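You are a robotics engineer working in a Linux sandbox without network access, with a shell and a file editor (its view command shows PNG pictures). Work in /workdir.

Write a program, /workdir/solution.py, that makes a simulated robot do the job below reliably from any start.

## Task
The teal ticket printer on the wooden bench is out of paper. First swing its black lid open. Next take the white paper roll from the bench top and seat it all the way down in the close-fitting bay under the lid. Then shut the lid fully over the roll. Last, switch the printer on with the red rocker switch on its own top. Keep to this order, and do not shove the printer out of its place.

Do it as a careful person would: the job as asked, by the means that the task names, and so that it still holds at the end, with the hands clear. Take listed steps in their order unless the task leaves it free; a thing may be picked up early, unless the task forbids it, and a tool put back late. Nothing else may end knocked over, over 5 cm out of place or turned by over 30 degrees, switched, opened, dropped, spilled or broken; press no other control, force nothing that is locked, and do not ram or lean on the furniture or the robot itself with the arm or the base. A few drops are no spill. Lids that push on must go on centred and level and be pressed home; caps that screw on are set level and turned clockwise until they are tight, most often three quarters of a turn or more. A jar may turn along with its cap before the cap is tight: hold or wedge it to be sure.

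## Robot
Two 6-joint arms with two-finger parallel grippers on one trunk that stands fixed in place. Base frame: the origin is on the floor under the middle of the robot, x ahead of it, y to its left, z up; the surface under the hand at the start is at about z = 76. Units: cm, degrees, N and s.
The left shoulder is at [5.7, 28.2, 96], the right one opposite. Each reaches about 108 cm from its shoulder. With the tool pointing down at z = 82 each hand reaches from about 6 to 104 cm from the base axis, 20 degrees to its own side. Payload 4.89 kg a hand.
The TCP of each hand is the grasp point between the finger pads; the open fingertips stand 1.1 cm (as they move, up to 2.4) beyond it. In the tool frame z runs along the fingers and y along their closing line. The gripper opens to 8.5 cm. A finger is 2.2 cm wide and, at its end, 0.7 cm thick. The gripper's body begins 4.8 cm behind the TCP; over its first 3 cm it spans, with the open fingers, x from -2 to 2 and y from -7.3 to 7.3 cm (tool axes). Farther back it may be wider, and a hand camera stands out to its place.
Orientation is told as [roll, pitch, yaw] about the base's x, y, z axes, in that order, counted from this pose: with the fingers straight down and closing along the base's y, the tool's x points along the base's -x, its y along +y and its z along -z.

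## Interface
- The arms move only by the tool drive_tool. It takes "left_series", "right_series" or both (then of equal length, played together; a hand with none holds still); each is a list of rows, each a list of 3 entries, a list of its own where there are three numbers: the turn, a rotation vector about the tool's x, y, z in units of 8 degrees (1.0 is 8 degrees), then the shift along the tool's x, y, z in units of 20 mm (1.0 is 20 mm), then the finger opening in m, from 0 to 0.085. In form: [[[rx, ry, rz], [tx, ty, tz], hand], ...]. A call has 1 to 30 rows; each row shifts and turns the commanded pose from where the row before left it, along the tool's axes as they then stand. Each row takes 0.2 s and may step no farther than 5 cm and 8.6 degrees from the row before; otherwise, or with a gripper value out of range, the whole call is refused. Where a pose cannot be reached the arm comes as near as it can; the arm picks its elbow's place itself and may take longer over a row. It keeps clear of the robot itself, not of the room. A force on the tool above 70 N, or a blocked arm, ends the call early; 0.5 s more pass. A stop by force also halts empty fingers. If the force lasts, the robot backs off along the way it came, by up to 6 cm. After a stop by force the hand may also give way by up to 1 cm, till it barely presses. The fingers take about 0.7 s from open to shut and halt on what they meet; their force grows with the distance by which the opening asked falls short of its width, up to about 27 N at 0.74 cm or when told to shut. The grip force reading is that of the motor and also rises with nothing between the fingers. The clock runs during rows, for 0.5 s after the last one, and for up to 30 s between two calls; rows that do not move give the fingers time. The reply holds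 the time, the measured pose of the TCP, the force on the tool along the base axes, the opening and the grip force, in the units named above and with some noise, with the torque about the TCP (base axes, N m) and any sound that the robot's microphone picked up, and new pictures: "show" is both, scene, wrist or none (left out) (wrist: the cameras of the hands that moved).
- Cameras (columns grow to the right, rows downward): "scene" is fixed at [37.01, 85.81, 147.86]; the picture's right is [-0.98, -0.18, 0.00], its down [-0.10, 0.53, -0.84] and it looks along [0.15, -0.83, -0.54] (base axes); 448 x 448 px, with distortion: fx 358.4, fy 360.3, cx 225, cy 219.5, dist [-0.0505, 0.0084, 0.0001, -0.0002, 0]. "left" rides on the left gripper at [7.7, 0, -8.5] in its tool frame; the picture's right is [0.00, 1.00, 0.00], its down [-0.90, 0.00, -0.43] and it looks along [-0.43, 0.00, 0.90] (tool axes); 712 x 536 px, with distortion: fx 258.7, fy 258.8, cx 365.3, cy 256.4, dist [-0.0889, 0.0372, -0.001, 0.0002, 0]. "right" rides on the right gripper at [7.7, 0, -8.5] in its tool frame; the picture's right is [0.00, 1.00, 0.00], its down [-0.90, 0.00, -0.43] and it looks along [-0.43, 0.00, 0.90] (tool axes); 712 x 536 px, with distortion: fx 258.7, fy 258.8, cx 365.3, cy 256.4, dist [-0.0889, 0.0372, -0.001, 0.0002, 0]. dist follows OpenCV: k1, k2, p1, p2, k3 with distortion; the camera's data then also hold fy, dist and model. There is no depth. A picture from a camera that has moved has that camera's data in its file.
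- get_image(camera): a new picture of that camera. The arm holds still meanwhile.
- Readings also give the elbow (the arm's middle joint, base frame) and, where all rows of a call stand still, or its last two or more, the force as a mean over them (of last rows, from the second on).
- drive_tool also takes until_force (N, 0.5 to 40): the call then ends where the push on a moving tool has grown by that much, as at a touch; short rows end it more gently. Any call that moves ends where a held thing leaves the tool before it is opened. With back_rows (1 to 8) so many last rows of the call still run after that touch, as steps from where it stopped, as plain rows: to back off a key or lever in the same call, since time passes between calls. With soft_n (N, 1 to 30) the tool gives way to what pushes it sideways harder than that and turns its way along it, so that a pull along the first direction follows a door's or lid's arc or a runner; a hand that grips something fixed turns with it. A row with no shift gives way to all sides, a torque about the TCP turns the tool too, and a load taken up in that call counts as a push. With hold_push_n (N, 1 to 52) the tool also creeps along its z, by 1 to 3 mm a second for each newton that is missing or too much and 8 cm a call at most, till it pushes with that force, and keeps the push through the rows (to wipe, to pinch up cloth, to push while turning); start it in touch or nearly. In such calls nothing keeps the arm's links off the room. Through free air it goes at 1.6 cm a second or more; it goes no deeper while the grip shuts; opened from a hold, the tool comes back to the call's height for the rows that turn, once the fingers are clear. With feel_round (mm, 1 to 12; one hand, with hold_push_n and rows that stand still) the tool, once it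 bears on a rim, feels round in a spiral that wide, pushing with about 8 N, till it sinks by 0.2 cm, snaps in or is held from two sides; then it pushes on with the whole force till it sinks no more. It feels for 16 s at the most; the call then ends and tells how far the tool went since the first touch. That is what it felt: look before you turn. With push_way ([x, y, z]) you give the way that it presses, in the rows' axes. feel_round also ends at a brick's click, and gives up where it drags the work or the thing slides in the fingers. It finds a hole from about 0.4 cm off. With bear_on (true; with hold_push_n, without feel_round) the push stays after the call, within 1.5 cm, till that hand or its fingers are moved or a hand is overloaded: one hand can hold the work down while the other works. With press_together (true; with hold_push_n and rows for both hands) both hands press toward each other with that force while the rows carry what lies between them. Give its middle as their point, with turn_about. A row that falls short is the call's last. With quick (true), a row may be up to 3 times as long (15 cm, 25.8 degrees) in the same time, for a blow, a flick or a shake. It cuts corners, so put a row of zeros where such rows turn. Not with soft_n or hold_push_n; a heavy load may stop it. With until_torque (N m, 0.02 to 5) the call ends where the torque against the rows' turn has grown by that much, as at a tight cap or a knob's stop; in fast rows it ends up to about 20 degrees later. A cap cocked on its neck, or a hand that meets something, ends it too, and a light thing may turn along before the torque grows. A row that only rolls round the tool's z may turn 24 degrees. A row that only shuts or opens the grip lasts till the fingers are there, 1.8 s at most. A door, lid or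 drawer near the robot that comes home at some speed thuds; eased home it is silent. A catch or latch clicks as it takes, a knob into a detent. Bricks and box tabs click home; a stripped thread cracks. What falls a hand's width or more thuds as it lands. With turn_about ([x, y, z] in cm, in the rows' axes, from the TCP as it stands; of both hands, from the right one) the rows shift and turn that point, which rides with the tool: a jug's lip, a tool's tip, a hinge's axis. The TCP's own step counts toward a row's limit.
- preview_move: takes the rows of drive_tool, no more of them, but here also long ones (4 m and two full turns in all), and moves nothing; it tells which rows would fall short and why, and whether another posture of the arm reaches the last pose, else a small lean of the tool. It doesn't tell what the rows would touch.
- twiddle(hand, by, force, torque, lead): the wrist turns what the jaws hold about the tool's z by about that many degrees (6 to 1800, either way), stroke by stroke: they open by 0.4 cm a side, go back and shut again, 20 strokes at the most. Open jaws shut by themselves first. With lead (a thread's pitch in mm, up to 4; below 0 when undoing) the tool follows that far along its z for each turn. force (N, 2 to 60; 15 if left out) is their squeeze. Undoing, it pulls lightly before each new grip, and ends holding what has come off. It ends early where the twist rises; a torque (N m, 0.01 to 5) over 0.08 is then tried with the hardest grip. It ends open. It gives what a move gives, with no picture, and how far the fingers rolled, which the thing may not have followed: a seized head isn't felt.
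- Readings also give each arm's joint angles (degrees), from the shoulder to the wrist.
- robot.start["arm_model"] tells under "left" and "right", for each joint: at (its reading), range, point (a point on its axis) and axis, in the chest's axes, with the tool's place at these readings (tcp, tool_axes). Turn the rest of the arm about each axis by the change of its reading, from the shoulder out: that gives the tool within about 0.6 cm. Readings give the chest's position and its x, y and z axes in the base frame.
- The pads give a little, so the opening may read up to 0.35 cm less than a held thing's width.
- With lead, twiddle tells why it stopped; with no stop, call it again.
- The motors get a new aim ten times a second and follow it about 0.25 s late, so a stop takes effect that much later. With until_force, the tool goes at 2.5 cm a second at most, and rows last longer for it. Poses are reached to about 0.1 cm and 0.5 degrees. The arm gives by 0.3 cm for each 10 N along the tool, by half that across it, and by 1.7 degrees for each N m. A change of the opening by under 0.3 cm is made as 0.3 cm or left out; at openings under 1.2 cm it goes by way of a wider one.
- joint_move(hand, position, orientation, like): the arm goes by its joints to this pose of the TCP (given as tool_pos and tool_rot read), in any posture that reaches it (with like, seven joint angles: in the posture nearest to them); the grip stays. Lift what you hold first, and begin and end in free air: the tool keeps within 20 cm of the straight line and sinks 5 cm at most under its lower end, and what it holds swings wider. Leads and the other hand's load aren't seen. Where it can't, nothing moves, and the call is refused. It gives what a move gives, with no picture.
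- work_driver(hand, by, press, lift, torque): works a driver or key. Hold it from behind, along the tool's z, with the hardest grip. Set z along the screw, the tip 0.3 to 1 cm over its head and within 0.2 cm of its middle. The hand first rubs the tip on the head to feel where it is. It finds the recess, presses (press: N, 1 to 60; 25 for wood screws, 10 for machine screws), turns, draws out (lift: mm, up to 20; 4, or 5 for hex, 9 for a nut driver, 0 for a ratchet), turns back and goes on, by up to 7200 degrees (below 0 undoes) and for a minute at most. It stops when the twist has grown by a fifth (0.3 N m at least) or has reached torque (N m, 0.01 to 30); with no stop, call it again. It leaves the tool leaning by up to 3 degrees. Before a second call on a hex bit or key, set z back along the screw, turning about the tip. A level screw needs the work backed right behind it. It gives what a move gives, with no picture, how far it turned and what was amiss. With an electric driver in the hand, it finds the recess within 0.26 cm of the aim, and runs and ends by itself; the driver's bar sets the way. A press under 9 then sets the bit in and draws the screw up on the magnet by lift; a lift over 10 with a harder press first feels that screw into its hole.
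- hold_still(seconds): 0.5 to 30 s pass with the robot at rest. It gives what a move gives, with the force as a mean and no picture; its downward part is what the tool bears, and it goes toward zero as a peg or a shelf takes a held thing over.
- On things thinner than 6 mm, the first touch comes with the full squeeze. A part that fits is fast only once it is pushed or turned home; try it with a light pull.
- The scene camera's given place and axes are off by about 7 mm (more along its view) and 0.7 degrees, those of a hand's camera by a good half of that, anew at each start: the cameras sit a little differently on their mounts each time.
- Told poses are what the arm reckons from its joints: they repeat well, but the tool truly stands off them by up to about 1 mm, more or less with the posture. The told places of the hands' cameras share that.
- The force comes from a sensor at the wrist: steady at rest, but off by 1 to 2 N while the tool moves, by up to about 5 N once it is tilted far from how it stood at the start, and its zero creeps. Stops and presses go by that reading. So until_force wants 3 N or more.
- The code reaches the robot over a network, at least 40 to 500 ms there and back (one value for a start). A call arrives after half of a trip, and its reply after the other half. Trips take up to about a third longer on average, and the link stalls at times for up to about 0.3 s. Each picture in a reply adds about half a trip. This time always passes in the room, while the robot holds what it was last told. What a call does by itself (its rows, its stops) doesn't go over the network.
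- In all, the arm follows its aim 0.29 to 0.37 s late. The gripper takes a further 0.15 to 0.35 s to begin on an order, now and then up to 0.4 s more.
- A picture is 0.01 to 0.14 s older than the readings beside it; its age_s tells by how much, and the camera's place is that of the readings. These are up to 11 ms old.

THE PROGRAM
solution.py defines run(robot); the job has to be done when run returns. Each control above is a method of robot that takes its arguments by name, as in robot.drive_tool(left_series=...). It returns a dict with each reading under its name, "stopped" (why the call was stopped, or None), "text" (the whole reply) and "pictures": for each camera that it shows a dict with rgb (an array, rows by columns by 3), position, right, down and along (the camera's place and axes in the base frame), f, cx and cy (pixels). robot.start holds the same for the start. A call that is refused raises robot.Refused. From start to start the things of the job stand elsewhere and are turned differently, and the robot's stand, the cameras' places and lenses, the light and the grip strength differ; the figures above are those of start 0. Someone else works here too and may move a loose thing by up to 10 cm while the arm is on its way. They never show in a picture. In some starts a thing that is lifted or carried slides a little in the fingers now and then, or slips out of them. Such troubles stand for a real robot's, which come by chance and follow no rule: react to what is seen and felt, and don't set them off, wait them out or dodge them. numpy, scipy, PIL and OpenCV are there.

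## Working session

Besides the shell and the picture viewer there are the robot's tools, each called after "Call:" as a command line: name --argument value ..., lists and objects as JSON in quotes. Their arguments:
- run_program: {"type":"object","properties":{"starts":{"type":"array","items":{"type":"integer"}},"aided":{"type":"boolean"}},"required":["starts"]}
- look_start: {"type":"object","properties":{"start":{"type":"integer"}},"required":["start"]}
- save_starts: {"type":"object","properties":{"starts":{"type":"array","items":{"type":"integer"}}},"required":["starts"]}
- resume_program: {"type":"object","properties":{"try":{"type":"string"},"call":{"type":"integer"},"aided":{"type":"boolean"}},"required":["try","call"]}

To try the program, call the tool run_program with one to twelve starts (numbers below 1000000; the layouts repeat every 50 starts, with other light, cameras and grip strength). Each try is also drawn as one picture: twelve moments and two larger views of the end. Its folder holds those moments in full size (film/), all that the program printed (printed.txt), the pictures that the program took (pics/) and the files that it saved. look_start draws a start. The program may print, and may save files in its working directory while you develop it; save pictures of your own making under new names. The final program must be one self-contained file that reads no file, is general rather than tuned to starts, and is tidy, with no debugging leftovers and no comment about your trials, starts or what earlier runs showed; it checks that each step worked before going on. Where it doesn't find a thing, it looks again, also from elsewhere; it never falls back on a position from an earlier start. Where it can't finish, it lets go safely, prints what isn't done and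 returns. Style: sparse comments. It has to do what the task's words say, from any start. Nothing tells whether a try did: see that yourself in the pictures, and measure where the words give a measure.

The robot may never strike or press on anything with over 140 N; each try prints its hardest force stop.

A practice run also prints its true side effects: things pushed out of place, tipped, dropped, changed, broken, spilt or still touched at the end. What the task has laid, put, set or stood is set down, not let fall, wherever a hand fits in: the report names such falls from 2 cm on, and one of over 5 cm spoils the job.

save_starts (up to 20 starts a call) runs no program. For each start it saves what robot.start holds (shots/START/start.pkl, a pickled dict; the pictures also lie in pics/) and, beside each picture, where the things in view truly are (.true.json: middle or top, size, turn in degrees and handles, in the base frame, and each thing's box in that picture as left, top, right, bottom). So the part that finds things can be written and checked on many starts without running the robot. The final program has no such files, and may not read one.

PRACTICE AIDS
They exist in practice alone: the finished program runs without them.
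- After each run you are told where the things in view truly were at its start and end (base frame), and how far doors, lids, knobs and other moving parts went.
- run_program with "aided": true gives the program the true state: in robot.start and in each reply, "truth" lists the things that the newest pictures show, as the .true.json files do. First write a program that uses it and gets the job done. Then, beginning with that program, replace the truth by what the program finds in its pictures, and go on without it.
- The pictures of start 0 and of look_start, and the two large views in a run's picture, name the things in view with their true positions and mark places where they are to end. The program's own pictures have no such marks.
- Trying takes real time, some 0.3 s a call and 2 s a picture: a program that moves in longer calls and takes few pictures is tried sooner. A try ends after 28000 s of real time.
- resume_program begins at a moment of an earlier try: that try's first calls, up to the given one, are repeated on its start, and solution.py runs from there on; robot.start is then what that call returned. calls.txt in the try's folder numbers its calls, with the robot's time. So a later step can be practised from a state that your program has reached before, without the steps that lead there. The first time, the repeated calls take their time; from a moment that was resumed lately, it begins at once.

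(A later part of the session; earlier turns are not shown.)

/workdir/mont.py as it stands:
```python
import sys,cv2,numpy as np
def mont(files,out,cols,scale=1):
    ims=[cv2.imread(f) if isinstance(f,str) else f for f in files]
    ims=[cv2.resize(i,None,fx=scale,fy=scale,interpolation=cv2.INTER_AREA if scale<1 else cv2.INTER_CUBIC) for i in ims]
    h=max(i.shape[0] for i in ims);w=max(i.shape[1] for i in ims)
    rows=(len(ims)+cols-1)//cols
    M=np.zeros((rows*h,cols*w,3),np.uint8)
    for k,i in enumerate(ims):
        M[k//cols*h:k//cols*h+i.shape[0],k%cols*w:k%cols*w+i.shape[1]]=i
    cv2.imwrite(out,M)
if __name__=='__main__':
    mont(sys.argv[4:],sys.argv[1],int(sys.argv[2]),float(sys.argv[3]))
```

View /workdir/v/a.png

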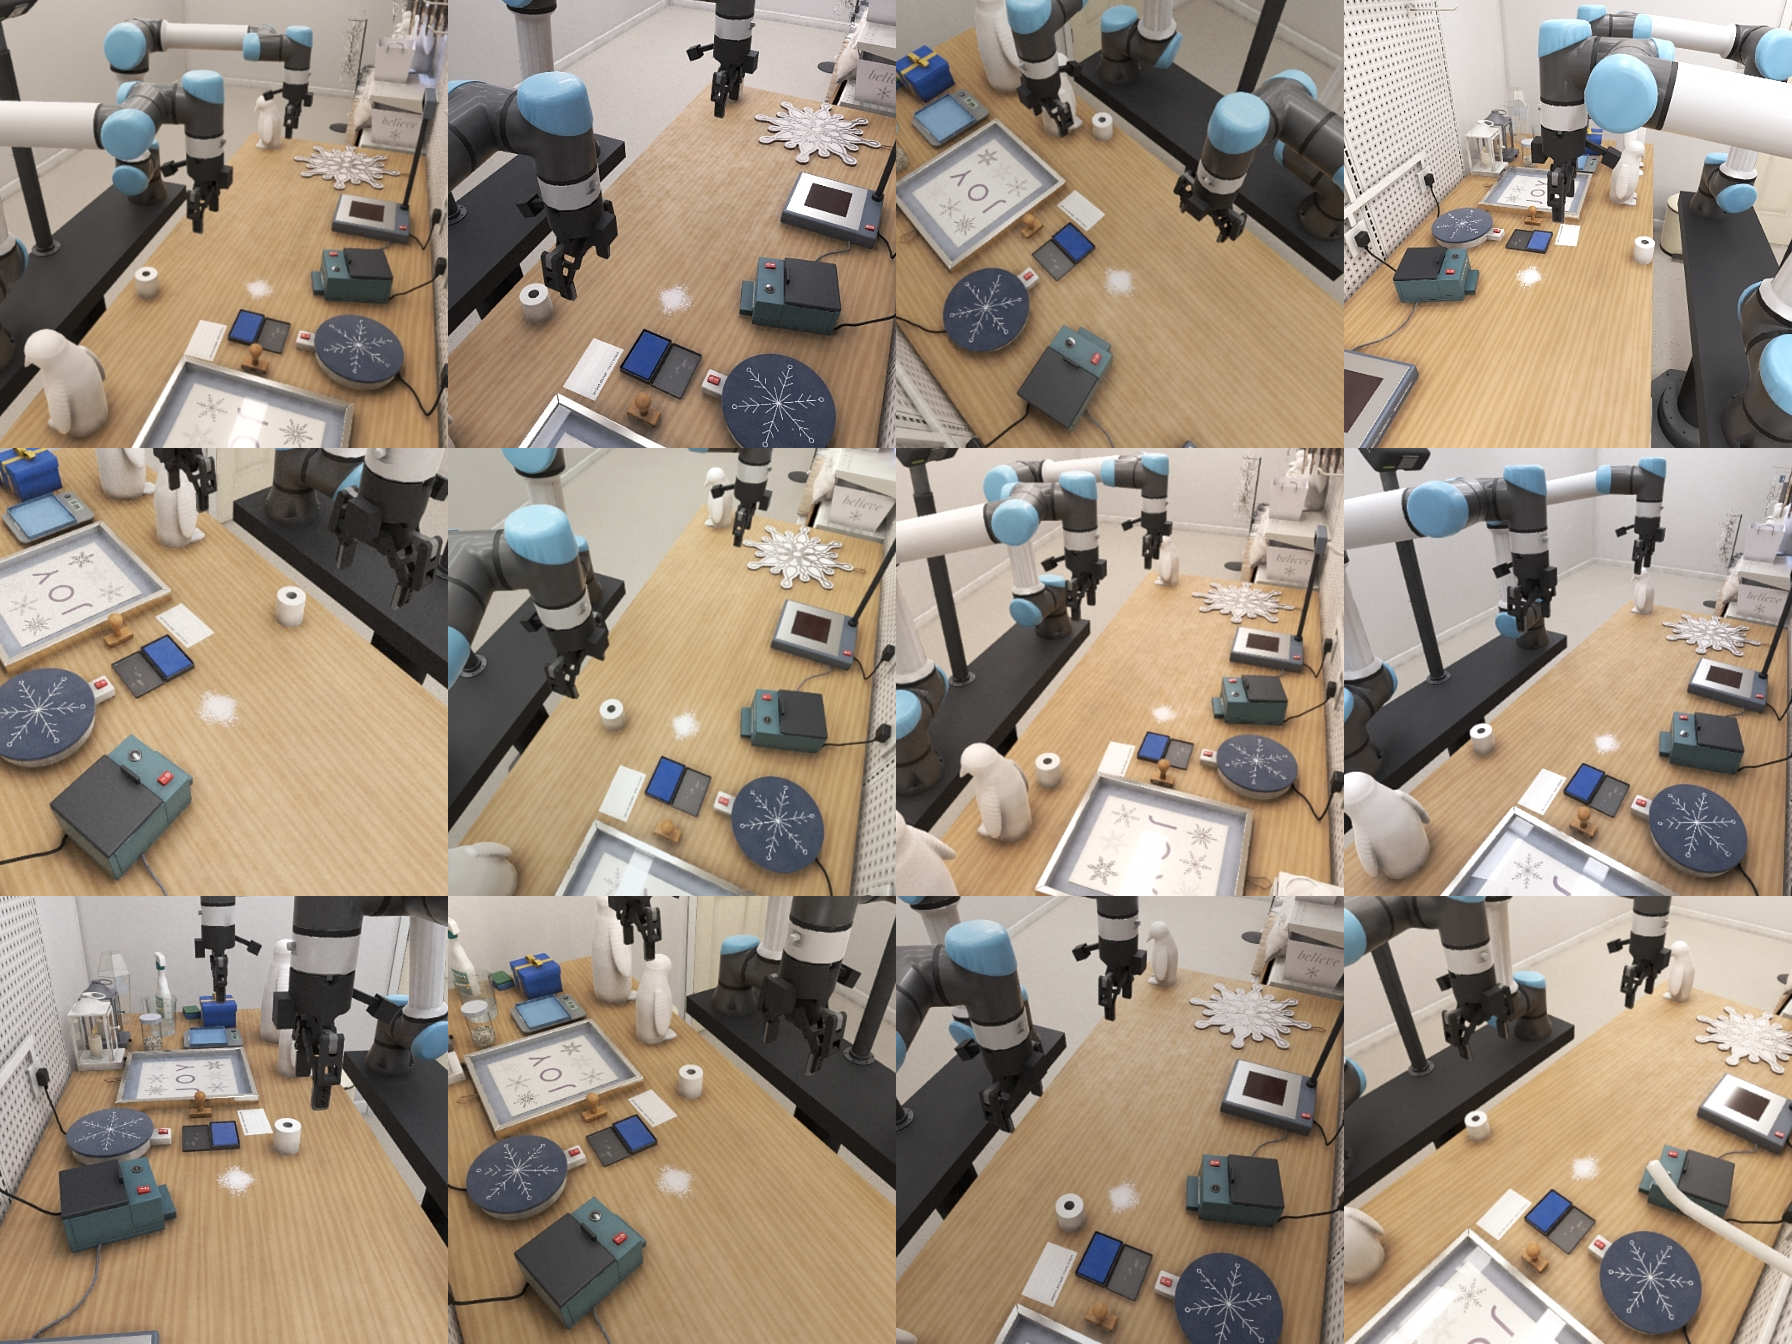

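```bash
cd /workdir; python3 - <<'E'
import json
seen=set()
for s in range(40):
    for c in ['scene','left','right']:
        for t in json.load(open(f'shots/{s}/pics/000_{c}.true.json'))['things']:
            if t['name'] not in seen or t['name'] in('printer roll bay','ticket printer'):
                seen.add(t['name']);print(s,c,t)
import cv2,numpy as np
from mont import mont
ims=[]
for s in [2,3,5,6,9,10,11,20,31,35,39,16]:
    im=cv2.imread(f'shots/{s}/pics/000_scene.png')
    t=[t for t in json.load(open(f'shots/{s}/pics/000_scene.true.json'))['things'] if t['name']=='printer lid'][0]
    b=t['box'];cx=(b[0]+b[2])//2;cy=(b[1]+b[3])//2
    im=cv2.copyMakeBorder(im,100,100,100,100,cv2.BORDER_CONSTANT)
    ims.append(im[cy+100-70:cy+100+70,cx+100-80:cx+100+80])
mont(ims,'v/a.png',4,3)
E
```

```text
0 scene {'name': 'printer lid', 'centre': [88.8, 19.6, 85.4], 'handles': [[83.7, 18.2, 87.0]], 'moves': 'turns', 'axis': [-0.26, 0.97, 0.0], 'pivot': [94.8, 21.2, 85.4], 'now': -0.0, 'shut_open': [0.0, 100.0], 'box': [46, 245, 104, 282]}
0 scene {'name': 'ticket roll', 'centre': [31.5, 1.1, 79.4], 'size': [6.4, 6.4, 6.8], 'yaw': 11.0, 'tilt': 0, 'foot_top_z': [76.0, 82.8], 'box': [282, 243, 306, 274]}
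0 scene {'name': 'printer switch', 'centre': [79.0, 21.1, 85.0], 'handles': [[79.7, 21.3, 85.5], [78.2, 20.9, 85.3]], 'moves': 'turns', 'axis': [0.26, -0.97, 0.0], 'pivot': [79.1, 21.1, 84.9], 'now': 9.0, 'shut_open': [9.0, -9.0], 'box': [104, 268, 114, 274]}
0 scene {'name': 'rubber stamp', 'centre': [67.0, -19.5, 79.9], 'size': [6.2, 3.2, 7.8], 'yaw': 0.0, 'tilt': 0, 'foot_top_z': [76.0, 83.8], 'handles': [[67.0, -19.5, 82.1]], 'box': [184, 201, 203, 222]}
0 scene {'name': 'stock card', 'centre': [52.5, -15.0, 76.0], 'size': [12.7, 7.6, 0.1], 'yaw': -87.0, 'tilt': 0, 'foot_top_z': [76.0, 76.1], 'box': [218, 220, 244, 242]}
0 scene {'name': 'ink pad', 'centre': [65.0, -8.0, 76.8], 'size': [11.0, 14.4, 1.6], 'yaw': -90.0, 'tilt': 0, 'foot_top_z': [76.0, 77.6], 'box': [166, 225, 216, 250]}
1 scene {'name': 'turntable switch', 'centre': [76.9, -8.0, 78.8], 'handles': [[77.6, -8.0, 79.3], [76.0, -8.0, 79.1]], 'moves': 'turns', 'axis': [0.0, -1.0, 0.0], 'pivot': [76.9, -8.0, 78.7], 'now': 9.0, 'shut_open': [9.0, -9.0], 'box': [300, 333, 310, 340]}
1 scene {'name': 'small glitter penguin', 'centre': [34.1, -45.0, 88.6], 'size': [15.0, 13.1, 25.2], 'yaw': -90.0, 'tilt': 0, 'foot_top_z': [76.0, 101.2], 'box': [24, 329, 108, 437]}
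1 scene {'name': 'print key', 'centre': [80.9, 14.4, 84.9], 'handles': [[80.9, 14.4, 85.0]], 'moves': 'slides', 'axis': [0.0, 0.0, -1.0], 'now': -0.0, 'shut_open': [0.0, 0.2], 'box': [332, 266, 340, 272]}
2 scene {'name': 'framed joy sign', 'centre': [73.6, -47.0, 77.5], 'size': [36.0, 3.0, 47.2], 'yaw': -90.0, 'tilt': 90, 'foot_top_z': [76.0, 79.0], 'box': [66, 392, 228, 453]}
6 scene {'name': 'price checker', 'centre': [88.5, 59.8, 99.5], 'size': [25.5, 26.0, 47.0], 'yaw': -90.0, 'tilt': 0, 'foot_top_z': [76.0, 123.0], 'box': [321, 53, 458, 223]}
9 scene {'name': 'turntable plate', 'centre': [90.0, -13.0, 80.0], 'moves': 'turns', 'axis': [0.0, 0.0, 1.0], 'pivot': [90.0, -13.0, 80.0], 'now': -0.0, 'shut_open': [0.0, 360.0], 'box': [66, 212, 154, 263]}
9 scene {'name': 'display turntable', 'centre': [87.5, -13.0, 77.7], 'size': [20.0, 25.0, 3.4], 'yaw': -90.0, 'tilt': 0, 'foot_top_z': [76.0, 79.4], 'box': [73, 232, 171, 269]}
12 scene {'name': 'printer roll bay', 'top': [88.4, 14.5, 77.2], 'size': [8.2, 10.6], 'yaw': -75.0}
12 left {'name': 'printer roll bay', 'top': [88.4, 14.5, 77.2], 'size': [8.2, 10.6], 'yaw': -75.0}
12 right {'name': 'printer roll bay', 'top': [88.4, 14.5, 77.2], 'size': [8.2, 10.6], 'yaw': -75.0}
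16 scene {'name': 'ticket printer', 'centre': [89.6, 13.5, 80.4], 'size': [13.6, 21.0, 8.8], 'yaw': -75.0, 'tilt': 0, 'foot_top_z': [76.0, 84.8], 'box': [310, 237, 398, 288]}
16 left {'name': 'ticket printer', 'centre': [89.6, 13.5, 80.4], 'size': [13.6, 21.0, 8.8], 'yaw': -75.0, 'tilt': 0, 'foot_top_z': [76.0, 84.8], 'box': [268, 271, 356, 379]}
16 right {'name': 'ticket printer', 'centre': [89.6, 13.5, 80.4], 'size': [13.6, 21.0, 8.8], 'yaw': -75.0, 'tilt': 0, 'foot_top_z': [76.0, 84.8], 'box': [486, 311, 560, 407]}
20 scene {'name': 'ticket printer', 'centre': [84.6, 13.5, 80.4], 'size': [13.6, 21.0, 8.8], 'yaw': -75.0, 'tilt': 0, 'foot_top_z': [76.0, 84.8], 'box': [315, 230, 392, 288]}
20 left {'name': 'ticket printer', 'centre': [84.6, 13.5, 80.4], 'size': [13.6, 21.0, 8.8], 'yaw': -75.0, 'tilt': 0, 'foot_top_z': [76.0, 84.8], 'box': [271, 255, 369, 358]}
20 right {'name': 'ticket printer', 'centre': [84.6, 13.5, 80.4], 'size': [13.6, 21.0, 8.8], 'yaw': -75.0, 'tilt': 0, 'foot_top_z': [76.0, 84.8], 'box': [504, 261, 608, 353]}
21 scene {'name': 'printer roll bay', 'top': [88.4, 14.5, 77.2], 'size': [8.2, 10.6], 'yaw': -75.0}
21 left {'name': 'printer roll bay', 'top': [88.4, 14.5, 77.2], 'size': [8.2, 10.6], 'yaw': -75.0}
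21 right {'name': 'printer roll bay', 'top': [88.4, 14.5, 77.2], 'size': [8.2, 10.6], 'yaw': -75.0}
22 scene {'name': 'printer roll bay', 'top': [88.4, 14.5, 77.2], 'size': [8.2, 10.6], 'yaw': -75.0}
22 left {'name': 'printer roll bay', 'top': [88.4, 14.5, 77.2], 'size': [8.2, 10.6], 'yaw': -75.0}
22 right {'name': 'printer roll bay', 'top': [88.4, 14.5, 77.2], 'size': [8.2, 10.6], 'yaw': -75.0}
```

View /workdir/v/a.png

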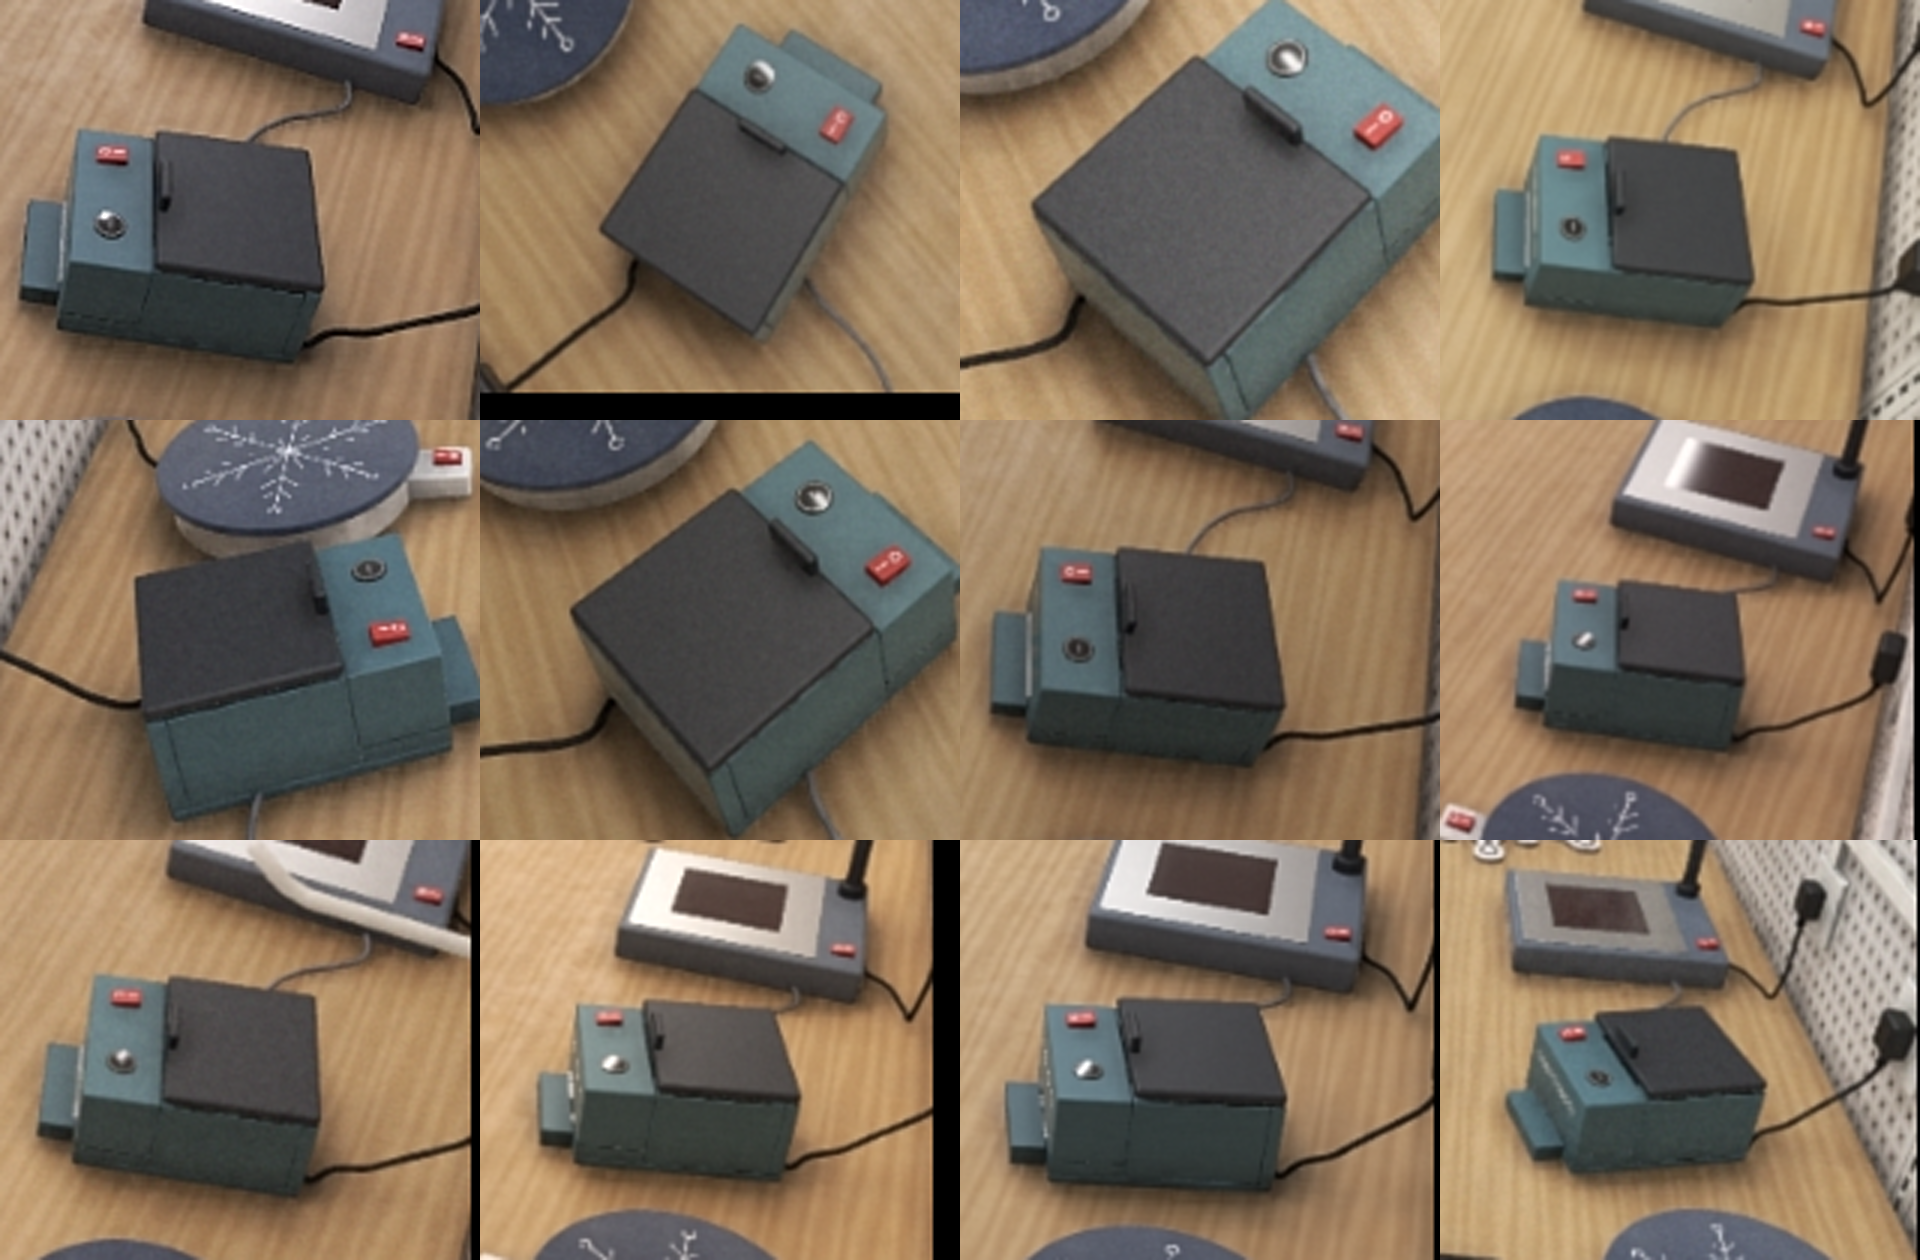

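```bash
cd /workdir; cat > kin.py <<'E'
import numpy as np,pickle
from scipy.spatial.transform import Rotation as Rot
R0=np.diag([-1.,1,-1])
def rpy(r): return Rot.from_euler('xyz',r,degrees=True).as_matrix()@R0
def rot(ax,deg): 
    ax=np.asarray(ax,float);return Rot.from_rotvec(ax/np.linalg.norm(ax)*np.radians(deg)).as_matrix()
class Chain:
    def __init__(s,start,side):
        m=start['arm_model'][side]; s.idx=[0,1,3,4,5,6]
        c=np.array(start['chest position'])
        s.at=np.array(m['at'])[s.idx]; s.pt=np.array(m['point'])[s.idx]+c; s.ax=np.array(m['axis'])[s.idx]
        s.ax/=np.linalg.norm(s.ax,axis=1)[:,None]
        s.rng=np.array(m['range'])[s.idx]; s.tcp=np.array(m['tcp'])+c; s.R=np.array(m['tool_axes']).T
    def fk(s,q):
        R=np.eye(3);t=np.zeros(3);P=[];A=[]
        for i in range(6):
            P.append(R@s.pt[i]+t);A.append(R@s.ax[i])
            Q=rot(s.ax[i],q[i]-s.at[i]); t=t+R@(s.pt[i]-Q@s.pt[i]); R=R@Q
        return R@s.tcp+t,R@s.R,np.array(P),np.array(A)
    def ik(s,p,R,q=None):
        q=s.at.copy() if q is None else np.array(q,float)
        for it in range(100):
            t,Q,P,A=s.fk(q)
            e=np.r_[p-t,30*Rot.from_matrix(R@Q.T).as_rotvec()]
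            if np.linalg.norm(e)<.01: break
            J=np.vstack([np.cross(A,t-P).T,30*A.T])
            d=np.degrees(J.T@np.linalg.solve(J@J.T+2*np.eye(6),e))
            d*=min(1,15/np.abs(d).max())
            q=np.clip(q+d,s.rng[:,0],s.rng[:,1])
        return q,np.linalg.norm(e)
if __name__=='__main__':
    st=pickle.load(open('shots/0/start.pkl','rb'));C=Chain(st,'left')
    u=np.array([np.cos(np.radians(15)),np.sin(np.radians(15)),0]);v=np.array([-u[1],u[0],0]);z=np.array([0,0,1.])
    for piv in [(94.8,21.2,85.4),(99.8,11.2,85.4)]:
        piv=np.array(piv)
        for name,(a,b,c) in dict(tab=(-11.5,0,1.6),bay=(-6.6,0,-2),bayhi=(-6.6,0,8),tab45=(-7,0,9.3),top=(2.2,0,12.2),behind=(4.5,0,11)).items():
            o=f'{piv} {name:7s}'
            for lean in [0,10,20,30,40,50,60,75,90]:
                R=rot(z,15)@rot([0,1,0],-lean)@R0
                q,e=C.ik(piv+a*u+b*v+c*z,R)
                o+=f' {lean}:'+(f'{q[2]:3.0f}' if e<.05 else '  -')
            print(o)
E
python3 kin.py
```

```text
[94.8 21.2 85.4] tab     0: 57 10: 67 20: 76 30: 82 40: 87 50: 90 60: 90 75: 87 90: 78
[94.8 21.2 85.4] bay     0: 46 10: 58 20: 67 30: 74 40: 79 50: 81 60: 81 75: 77 90: 67
[94.8 21.2 85.4] bayhi   0: 37 10: 52 20: 63 30: 71 40: 77 50: 81 60: 83 75: 81 90: 73
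[94.8 21.2 85.4] tab45   0: 37 10: 52 20: 63 30: 71 40: 77 50: 81 60: 83 75: 82 90: 75
[94.8 21.2 85.4] top     0:  - 10:  - 20: 33 30: 47 40: 56 50: 62 60: 65 75: 64 90: 57
[94.8 21.2 85.4] behind  0:  - 10:  - 20: 24 30: 41 40: 51 50: 57 60: 60 75: 59 90: 51
[99.8 11.2 85.4] tab     0: 25 10: 42 20: 53 30: 61 40: 67 50: 70 60: 70 75: 66 90: 54
[99.8 11.2 85.4] bay     0:  - 10: 26 20: 41 30: 51 40: 57 50: 60 60: 60 75: 54 90: 39
[99.8 11.2 85.4] bayhi   0:  - 10: 10 20: 35 30: 47 40: 55 50: 60 60: 61 75: 58 90: 48
[99.8 11.2 85.4] tab45   0:  - 10: 10 20: 35 30: 47 40: 55 50: 60 60: 62 75: 59 90: 49
[99.8 11.2 85.4] top     0:  - 10:  - 20:  - 30:  - 40: 23 50: 34 60: 38 75: 36 90: 19
[99.8 11.2 85.4] behind  0:  - 10:  - 20:  - 30:  - 40:  4 50: 25 60: 30 75: 26 90:  -
```

```bash
cd /workdir; cat > lib0.py <<'E'
import numpy as np, cv2, pickle
from scipy.spatial.transform import Rotation as Rot
R0=np.diag([-1.,1,-1]); Z=np.array([0,0,1.])
def rpy(r): return Rot.from_euler('xyz',r,degrees=True).as_matrix()@R0
def rot(ax,deg):
    ax=np.asarray(ax,float);return Rot.from_rotvec(ax/np.linalg.norm(ax)*np.radians(deg)).as_matrix()
def tool(yaw,lean,spin=0): return rot(Z,yaw)@rot([0,1,0],-lean)@R0@rot(Z,spin)
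class Arm:
    def __init__(s,robot,side):
        s.robot=robot;s.side=side;s.r=robot.start;s.grip=min(8.5,s.r[side+'_grip_width']);s.shots=[]
    @property
    def p(s): return np.array(s.r[s.side+'_tool_pos'],float)
    @property
    def R(s): return rpy(s.r[s.side+'_tool_rot'])
    @property
    def F(s): return np.array(s.r[s.side+'_wrist_force'],float)
    def rows(s,path,step=4.,turn=7.5,grip=None):
        p,R=s.p,s.R;out=[]
        if grip is not None: s.grip=grip
        for q,Q in path:
            w=Rot.from_matrix(R.T@Q).as_rotvec();d=q-p
            n=max(1,int(np.ceil(max(np.linalg.norm(d)/step,np.degrees(np.linalg.norm(w))/turn))))
            for i in range(n):
                out.append([list(np.degrees(w/n)/8),list(R.T@d/n/2),s.grip/100])
                R=R@Rot.from_rotvec(w/n).as_matrix()
            p=q
        return [[[float(x) for x in a],[float(x) for x in b],float(c)] for a,b,c in out]
    def drive(s,rows,tag='',**k):
        for i in range(0,len(rows),30):
            kk=dict(k)
            if i+30<len(rows): kk.pop('show',None)
            s.r=s.robot.drive_tool(**{s.side+'_series':rows[i:i+30]},**kk)
            if s.r['stopped']: break
        s.log(tag);return s.r
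    def log(s,tag):
        r=s.r;n=s.side
        print(f"[{tag}] t={r['t']} p={r[n+'_tool_pos']} r={r[n+'_tool_rot']} F={r[n+'_wrist_force']} M={r[n+'_moment']} w={r[n+'_grip_width']} g={r[n+'_finger_force']} stop={r['stopped']}")
        ex=[l for l in r['text'].split('\n') if not l.startswith(('left_','right_','chest','t:'))]
        if ex: print('    ',ex)
        for t in r.get('truth',[]) or []:
            if isinstance(t,dict) and t['name'] in('printer lid','printer switch','ticket roll'): print('      ',t['name'],t['centre'],t.get('now'),t.get('pivot'),t.get('tilt'))
        if r.get('pictures'): s.shots.append((tag,r))
    def go(s,p,R=None,step=4.,turn=7.5,grip=None,tag='',**k):
        R=s.R if R is None else R
        return s.drive(s.rows([(np.array(p,float),R)],step,turn,grip),tag,**k)
    def path(s,path,step=4.,turn=7.5,grip=None,tag='',**k):
        return s.drive(s.rows(path,step,turn,grip),tag,**k)
    def jaws(s,g,tag='jaws',**k):
        s.grip=g;return s.drive([[[0,0,0],[0,0,0],g/100]]*3,tag,**k)
    def save(s): pickle.dump(s.shots,open(s.side+'_shots.pkl','wb'))
def truth(r,name):
    T=r['truth']; T=T['things'] if isinstance(T,dict) else T
    return [t for t in T if t['name']==name][0]
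E
cat > main.py <<'E'
def run(robot):
    print(type(robot.start['truth']),dir(robot))
    l=truth(robot.start,'printer lid');piv=np.array(l['pivot']);v=np.array(l['axis']);v/=np.linalg.norm(v);u=np.cross(v,Z)
    yaw=np.degrees(np.arctan2(u[1],u[0]))
    P=lambda a,b,c: piv+a*u+b*v+c*Z
    L=Arm(robot,'left')
    L.go(P(-22,0,16),tool(yaw,0),show='both',tag='a')
    print(L.r['text'])
    L.go(P(-14,0,9),tool(yaw,0),show='both',tag='b')
    L.go(P(-20,0,6),tool(yaw,30),show='both',tag='c')
    L.go(P(-14,8,7),tool(yaw-60,20),show='both',tag='d')
    L.go(P(-14,0,9),tool(yaw,20),show='both',tag='b',grip=0)
    print(robot.preview_move(left_series=L.rows([(P(15,0,15),tool(yaw,0))],40,90)))
    L.save()
E
cat lib0.py main.py > solution.py
```

```text
(no output)
```

Call:
run_program --starts '[0]' --aided true

```text
start 0: the program ran to its end; ended at 11 s after 6 calls; force stops 0; side effects: none; picture: runs/003_start0/film.png
truly, at the start (base frame, cm): printer lid middle [88.8, 19.6, 85.4], turned to -0.0 degrees (shut 0.0, open 100.0); ticket roll middle [31.5, 1.1, 79.4], turned 11.0 degrees; printer switch middle [79.0, 21.1, 85.0], turned to 9.0 degrees (shut 9.0, open -9.0); rubber stamp middle [67.0, -19.5, 79.9], turned 0.0 degrees; stock card middle [52.5, -15.0, 76.0], turned -87.0 degrees; ink pad middle [65.0, -8.0, 76.8], turned -90.0 degrees
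truly, at the end (base frame, cm): printer lid middle [88.8, 19.6, 85.4], turned to -0.0 degrees (shut 0.0, open 100.0); ticket roll middle [31.5, 1.1, 79.4], turned 11.0 degrees; printer switch middle [79.0, 21.1, 85.0], turned to 9.0 degrees (shut 9.0, open -9.0); print key middle [80.9, 14.3, 84.9], slid to -0.0 (shut 0.0, open 0.2); ticket printer middle [84.6, 18.5, 80.4], turned -75.0 degrees; ticket printer cord middle [102.4, 18.0, 80.9]; ticket printer plug middle [108.8, 18.5, 90.0], turned -90.0 degrees; data cable middle [90.4, 37.3, 76.5]; turntable switch middle [76.9, -8.0, 78.8], turned to 9.0 degrees (shut 9.0, open -9.0); turntable plate middle [90.0, -8.0, 80.0], turned to -0.0 degrees (shut 0.0, open 360.0); display turntable middle [87.5, -8.0, 77.7], turned -90.0 degrees; ink pad middle [65.0, -8.0, 76.8], turned -90.0 degrees; price checker switch middle [99.2, 50.5, 80.7], turned to 9.0 degrees (shut 9.0, open -9.0); rubber stamp middle [67.0, -19.5, 79.9], turned 0.0 degrees; stock card middle [52.5, -15.0, 76.0], turned -87.0 degrees; price checker cord middle [105.9, 48.5, 79.1]
truly, parts that move: printer lid turns from 0 (shut) to 100 (open) degrees: -0 at the start, -0 to -0 on the way, -0 at the end; printer switch turns from 9 (shut) to -9 (open) degrees: 9 at the start, 9 to 9 on the way, 9 at the end; print key slides from 0 (shut) to 2 (open) mm: -0 at the start, -0 to -0 on the way, -0 at the end; turntable switch turns from 9 (shut) to -9 (open) degrees: 9 at the start, 9 to 9 on the way, 9 at the end; turntable plate turns from 0 (shut) to 360 (open) degrees: -0 at the start, -0 to -0 on the way, -0 at the end; price checker switch turns from 9 (shut) to -9 (open) degrees: 9 at the start, 9 to 9 on the way, 9 at the end
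re': [31.5, 1.1, 79.4], 'size': [6.4, 6.4, 6.8], 'yaw': 11.0, 'tilt': 0, 'foot_top_z': [76.0, 82.8]}, {'name': 'printer switch', 'centre': [79.0, 21.1, 85.0], 'handles': [[79.7, 21.3, 85.5], [78.2, 20.9, 85.3]], 'moves': 'turns', 'axis': [0.26, -0.97, 0.0], 'pivot': [79.1, 21.1, 84.9], 'now': 9.0, 'shut_open': [9.0, -9.0]}, {'name': 'print key', 'centre': [80.9, 14.3, 84.9], 'handles': [[80.9, 14.3, 85.0]], 'moves': 'slides', 'axis': [0.0, 0.0, -1.0], 'now': -0.0, 'shut_open': [0.0, 0.2]}, {'name': 'ticket printer', 'centre': [84.6, 18.5, 80.4], 'size': [13.6, 21.0, 8.8], 'yaw': -75.0, 'tilt': 0, 'foot_top_z': [76.0, 84.8]}, {'name': 'ticket printer cord', 'centre': [102.4, 18.0, 80.9], 'corners': [[107.7, 18.5, 87.0], [107.7, 18.5, 87.0], [96.3, 16.4, 77.2], [96.3, 16.4, 77.2]], 'top_z': 87.0}, {'name': 'ticket printer plug', 'centre': [108.8, 18.5, 90.0], 'size': [3.6, 4.0, 4.3], 'yaw': -90.0, 'tilt': 90, 'foot_top_z': [88.0, 92.0]}, {'name': 'data cable', 'centre': [90.4, 37.3, 76.5], 'corners': [[95.6, 45.7, 76.9], [95.0, 46.7, 77.2], [87.6, 26.6, 77.2], [87.6, 26.6, 77.2]], 'top_z': 77.2}, {'name': 'turntable switch', 'centre': [76.9, -8.0, 78.8], 'handles': [[77.6, -8.0, 79.3], [76.0, -8.0, 79.1]], 'moves': 'turns', 'axis': [0.0, -1.0, 0.0], 'pivot': [76.9, -8.0, 78.7], 'now': 9.0, 'shut_open': [9.0, -9.0]}, {'name': 'turntable plate', 'centre': [90.0, -8.0, 80.0], 'moves': 'turns', 'axis': [0.0, 0.0, 1.0], 'pivot': [90.0, -8.0, 80.0], 'now': -0.0, 'shut_open': [0.0, 360.0]}, {'name': 'display turntable', 'centre': [87.5, -8.0, 77.7], 'size': [20.0, 25.0, 3.4], 'yaw': -90.0, 'tilt': 0, 'foot_top_z': [76.0, 79.4]}, {'name': 'ink pad', 'centre': [65.0, -8.0, 76.8], 'size': [11.0, 14.4, 1.6], 'yaw': -90.0, 'tilt': 0, 'foot_top_z': [76.0, 77.6]}, {'name': 'price checker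 switch', 'centre': [99.2, 50.5, 80.7], 'handles': [[99.9, 50.5, 81.2], [98.3, 50.5, 81.0]], 'moves': 'turns', 'axis': [0.0, -1.0, 0.0], 'pivot': [99.2, 50.5, 80.6], 'now': 9.0, 'shut_open': [9.0, -9.0]}, {'name': 'rubber stamp', 'centre': [67.0, -19.5, 79.9], 'size': [6.2, 3.2, 7.8], 'yaw': 0.0, 'tilt': 0, 'foot_top_z': [76.0, 83.8], 'handles': [[67.0, -19.5, 82.1]]}, {'name': 'stock card', 'centre': [52.5, -15.0, 76.0], 'size': [12.7, 7.6, 0.1], 'yaw': -87.0, 'tilt': 0, 'foot_top_z': [76.0, 76.1]}, {'name': 'price checker cord', 'centre': [105.9, 48.5, 79.1], 'corners': [[107.7, 46.0, 85.0], [101.7, 56.0, 77.2], [101.7, 56.0, 77.2], [107.0, 44.9, 79.4]], 'top_z': 87.0}], 'pictures': {}}
```

```bash
cd /workdir; ls runs/003_start0 runs/003_start0/pics; cut -c1-400 runs/003_start0/printed.txt; cat runs/003_start0/calls.txt | cut -c1-200
```

```text
runs/003_start0:
calls.txt
film
film.png
left_shots.pkl
pics
printed.txt
solution.py

runs/003_start0/pics:
000_left.json
000_left.png
000_right.json
000_right.png
000_scene.json
000_scene.png
001_left.json
001_left.png
001_scene.json
001_scene.png
002_left.json
002_left.png
002_scene.json
002_scene.png
003_left.json
003_left.png
003_scene.json
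003_scene.png
004_left.json
004_left.png
004_scene.json
004_scene.png
005_left.json
005_left.png
005_scene.json
005_scene.png
<class 'list'> ['Refused', '__class__', '__delattr__', '__dict__', '__dir__', '__doc__', '__eq__', '__firstlineno__', '__format__', '__ge__', '__getattr__', '__getattribute__', '__getstate__', '__gt__', '__hash__', '__init__', '__init_subclass__', '__le__', '__lt__', '__module__', '__ne__', '__new__', '__reduce__', '__reduce_ex__', '__repr__', '__setattr__', '__sizeof__', '__static_attributes__', 
[a] t=2.5 p=[73.54, 15.46, 101.36] r=[0.0, 0.3, 14.9] F=[-0.1, -0.9, -1.3] M=[0.11, 0.0, 0.0] w=8.53 g=0.0 stop=None
     ["left joints allow a turn about the tool's z of: [200.0, -150.0]"]
       printer lid [88.8, 19.6, 85.4] -0.0 [94.8, 21.2, 85.4] None
       ticket roll [31.5, 1.1, 79.4] None None 0
       printer switch [79.0, 21.1, 85.0] 9.0 [79.1, 21.1, 84.9] None
t: 2.5
left_tool_pos: [73.54, 15.46, 101.36]
left_tool_rot: [0.0, 0.3, 14.9]
left_wrist_force: [-0.1, -0.9, -1.3]
left_moment: [0.11, 0.0, 0.0]
left_grip_width: 8.53
left_finger_force: 0.0
left_joint angles: [10.8, 32.3, 0.0, 67.0, 99.0, 89.9, 25.7]
left_elbow: [28.19, 37.11, 131.9]
right_tool_pos: [53.86, -15.52, 117.22]
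right_tool_rot: [0.0, 0.0, 0.0]
right_wrist_force: [0.1, -0.5, 0.3]
right_moment: [0.09, 0.0, 0.01]
right_grip_width: 8.53
right_finger_force: 0.1
right_joint angles: [14.8, 5.3, 0.0, 80.1, 85.5, 90.0, 14.8]
right_elbow: [9.62, -40.29, 138.3]
left joints allow a turn about the tool's z of: [200.0, -150.0]
chest position: [0.01, 0.01, 96.0]
chest axes: [[1.0, -0.0001, 0.0001], [0.0001, 1.0, 0.0], [-0.0001, 0.0, 1.0]]
[b] t=4.0 p=[81.34, 17.66, 94.47] r=[0.0, -0.3, 14.9] F=[-0.2, -0.8, -0.4] M=[0.1, -0.01, -0.01] w=8.53 g=0.1 stop=None
     ["left joints allow a turn about the tool's z of: [190.0, -150.0]"]
       printer lid [88.8, 19.6, 85.4] -0.0 [94.8, 21.2, 85.4] None
       ticket roll [31.5, 1.1, 79.4] None None 0
       printer switch [79.0, 21.1, 85.0] 9.0 [79.1, 21.1, 84.9] None
[c] t=5.6 p=[75.44, 16.01, 91.37] r=[-0.2, -30.1, 15.3] F=[-0.5, -2.2, -1.5] M=[0.26, -0.2, 0.13] w=8.53 g=0.1 stop=None
     ["left joints allow a turn about the tool's z of: [200.0, -140.0]"]
       printer lid [88.8, 19.6, 85.4] -0.0 [94.8, 21.2, 85.4] None
       ticket roll [31.5, 1.1, 79.4] None None 0
       printer switch [79.0, 21.1, 85.0] 9.0 [79.1, 21.1, 84.9] None
[d] t=8.2 p=[79.24, 25.25, 92.44] r=[0.1, -19.8, -45.1] F=[-0.4, -1.2, -0.7] M=[0.04, -0.1, 0.03] w=8.53 g=0.0 stop=None
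     ["left joints allow a turn about the tool's z of: [130.0, -220.0]"]
       printer lid [88.8, 19.6, 85.4] -0.0 [94.8, 21.2, 85.4] None
       ticket roll [31.5, 1.1, 79.4] None None 0
       printer switch [79.0, 21.1, 85.0] 9.0 [79.1, 21.1, 84.9] None
[b] t=10.9 p=[81.32, 17.63, 94.46] r=[-0.2, -19.7, 15.2] F=[-0.1, -1.6, -0.3] M=[0.17, -0.04, 0.06] w=0.0 g=21.8 stop=None
     ["left joints allow a turn about the tool's z of: [200.0, -150.0]"]
       printer lid [88.8, 19.6, 85.4] -0.0 [94.8, 21.2, 85.4] None
       ticket roll [31.5, 1.1, 79.4] None None 0
       printer switch [79.0, 21.1, 85.0] 9.0 [79.1, 21.1, 84.9] None
{'stopped': None, 'text': 'left hand would fall short: row 1 (row 1: joint 3 at its end (1 is at the shoulder); short by 13.7 cm and 10.0 degrees; no clear posture reaches the last pose from here)', 'left hand would fall short': 'row 1 (row 1: joint 3 at its end (1 is at the shoulder); short by 13.7 cm and 10.0 degrees; no clear posture reaches the last pose from here)', 'truth': [{'name': 'printe
1 2.5 s drive_tool
2 4.0 s drive_tool
3 5.6 s drive_tool
4 8.2 s drive_tool
5 10.9 s drive_tool
6 11.1 s preview_move
```

```bash
cd /workdir; python3 mont.py v/a.png 2 1.3 runs/003_start0/pics/00{1,2,3,4,5}_left.png runs/003_start0/pics/004_scene.png
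```

```text
(no output)
```

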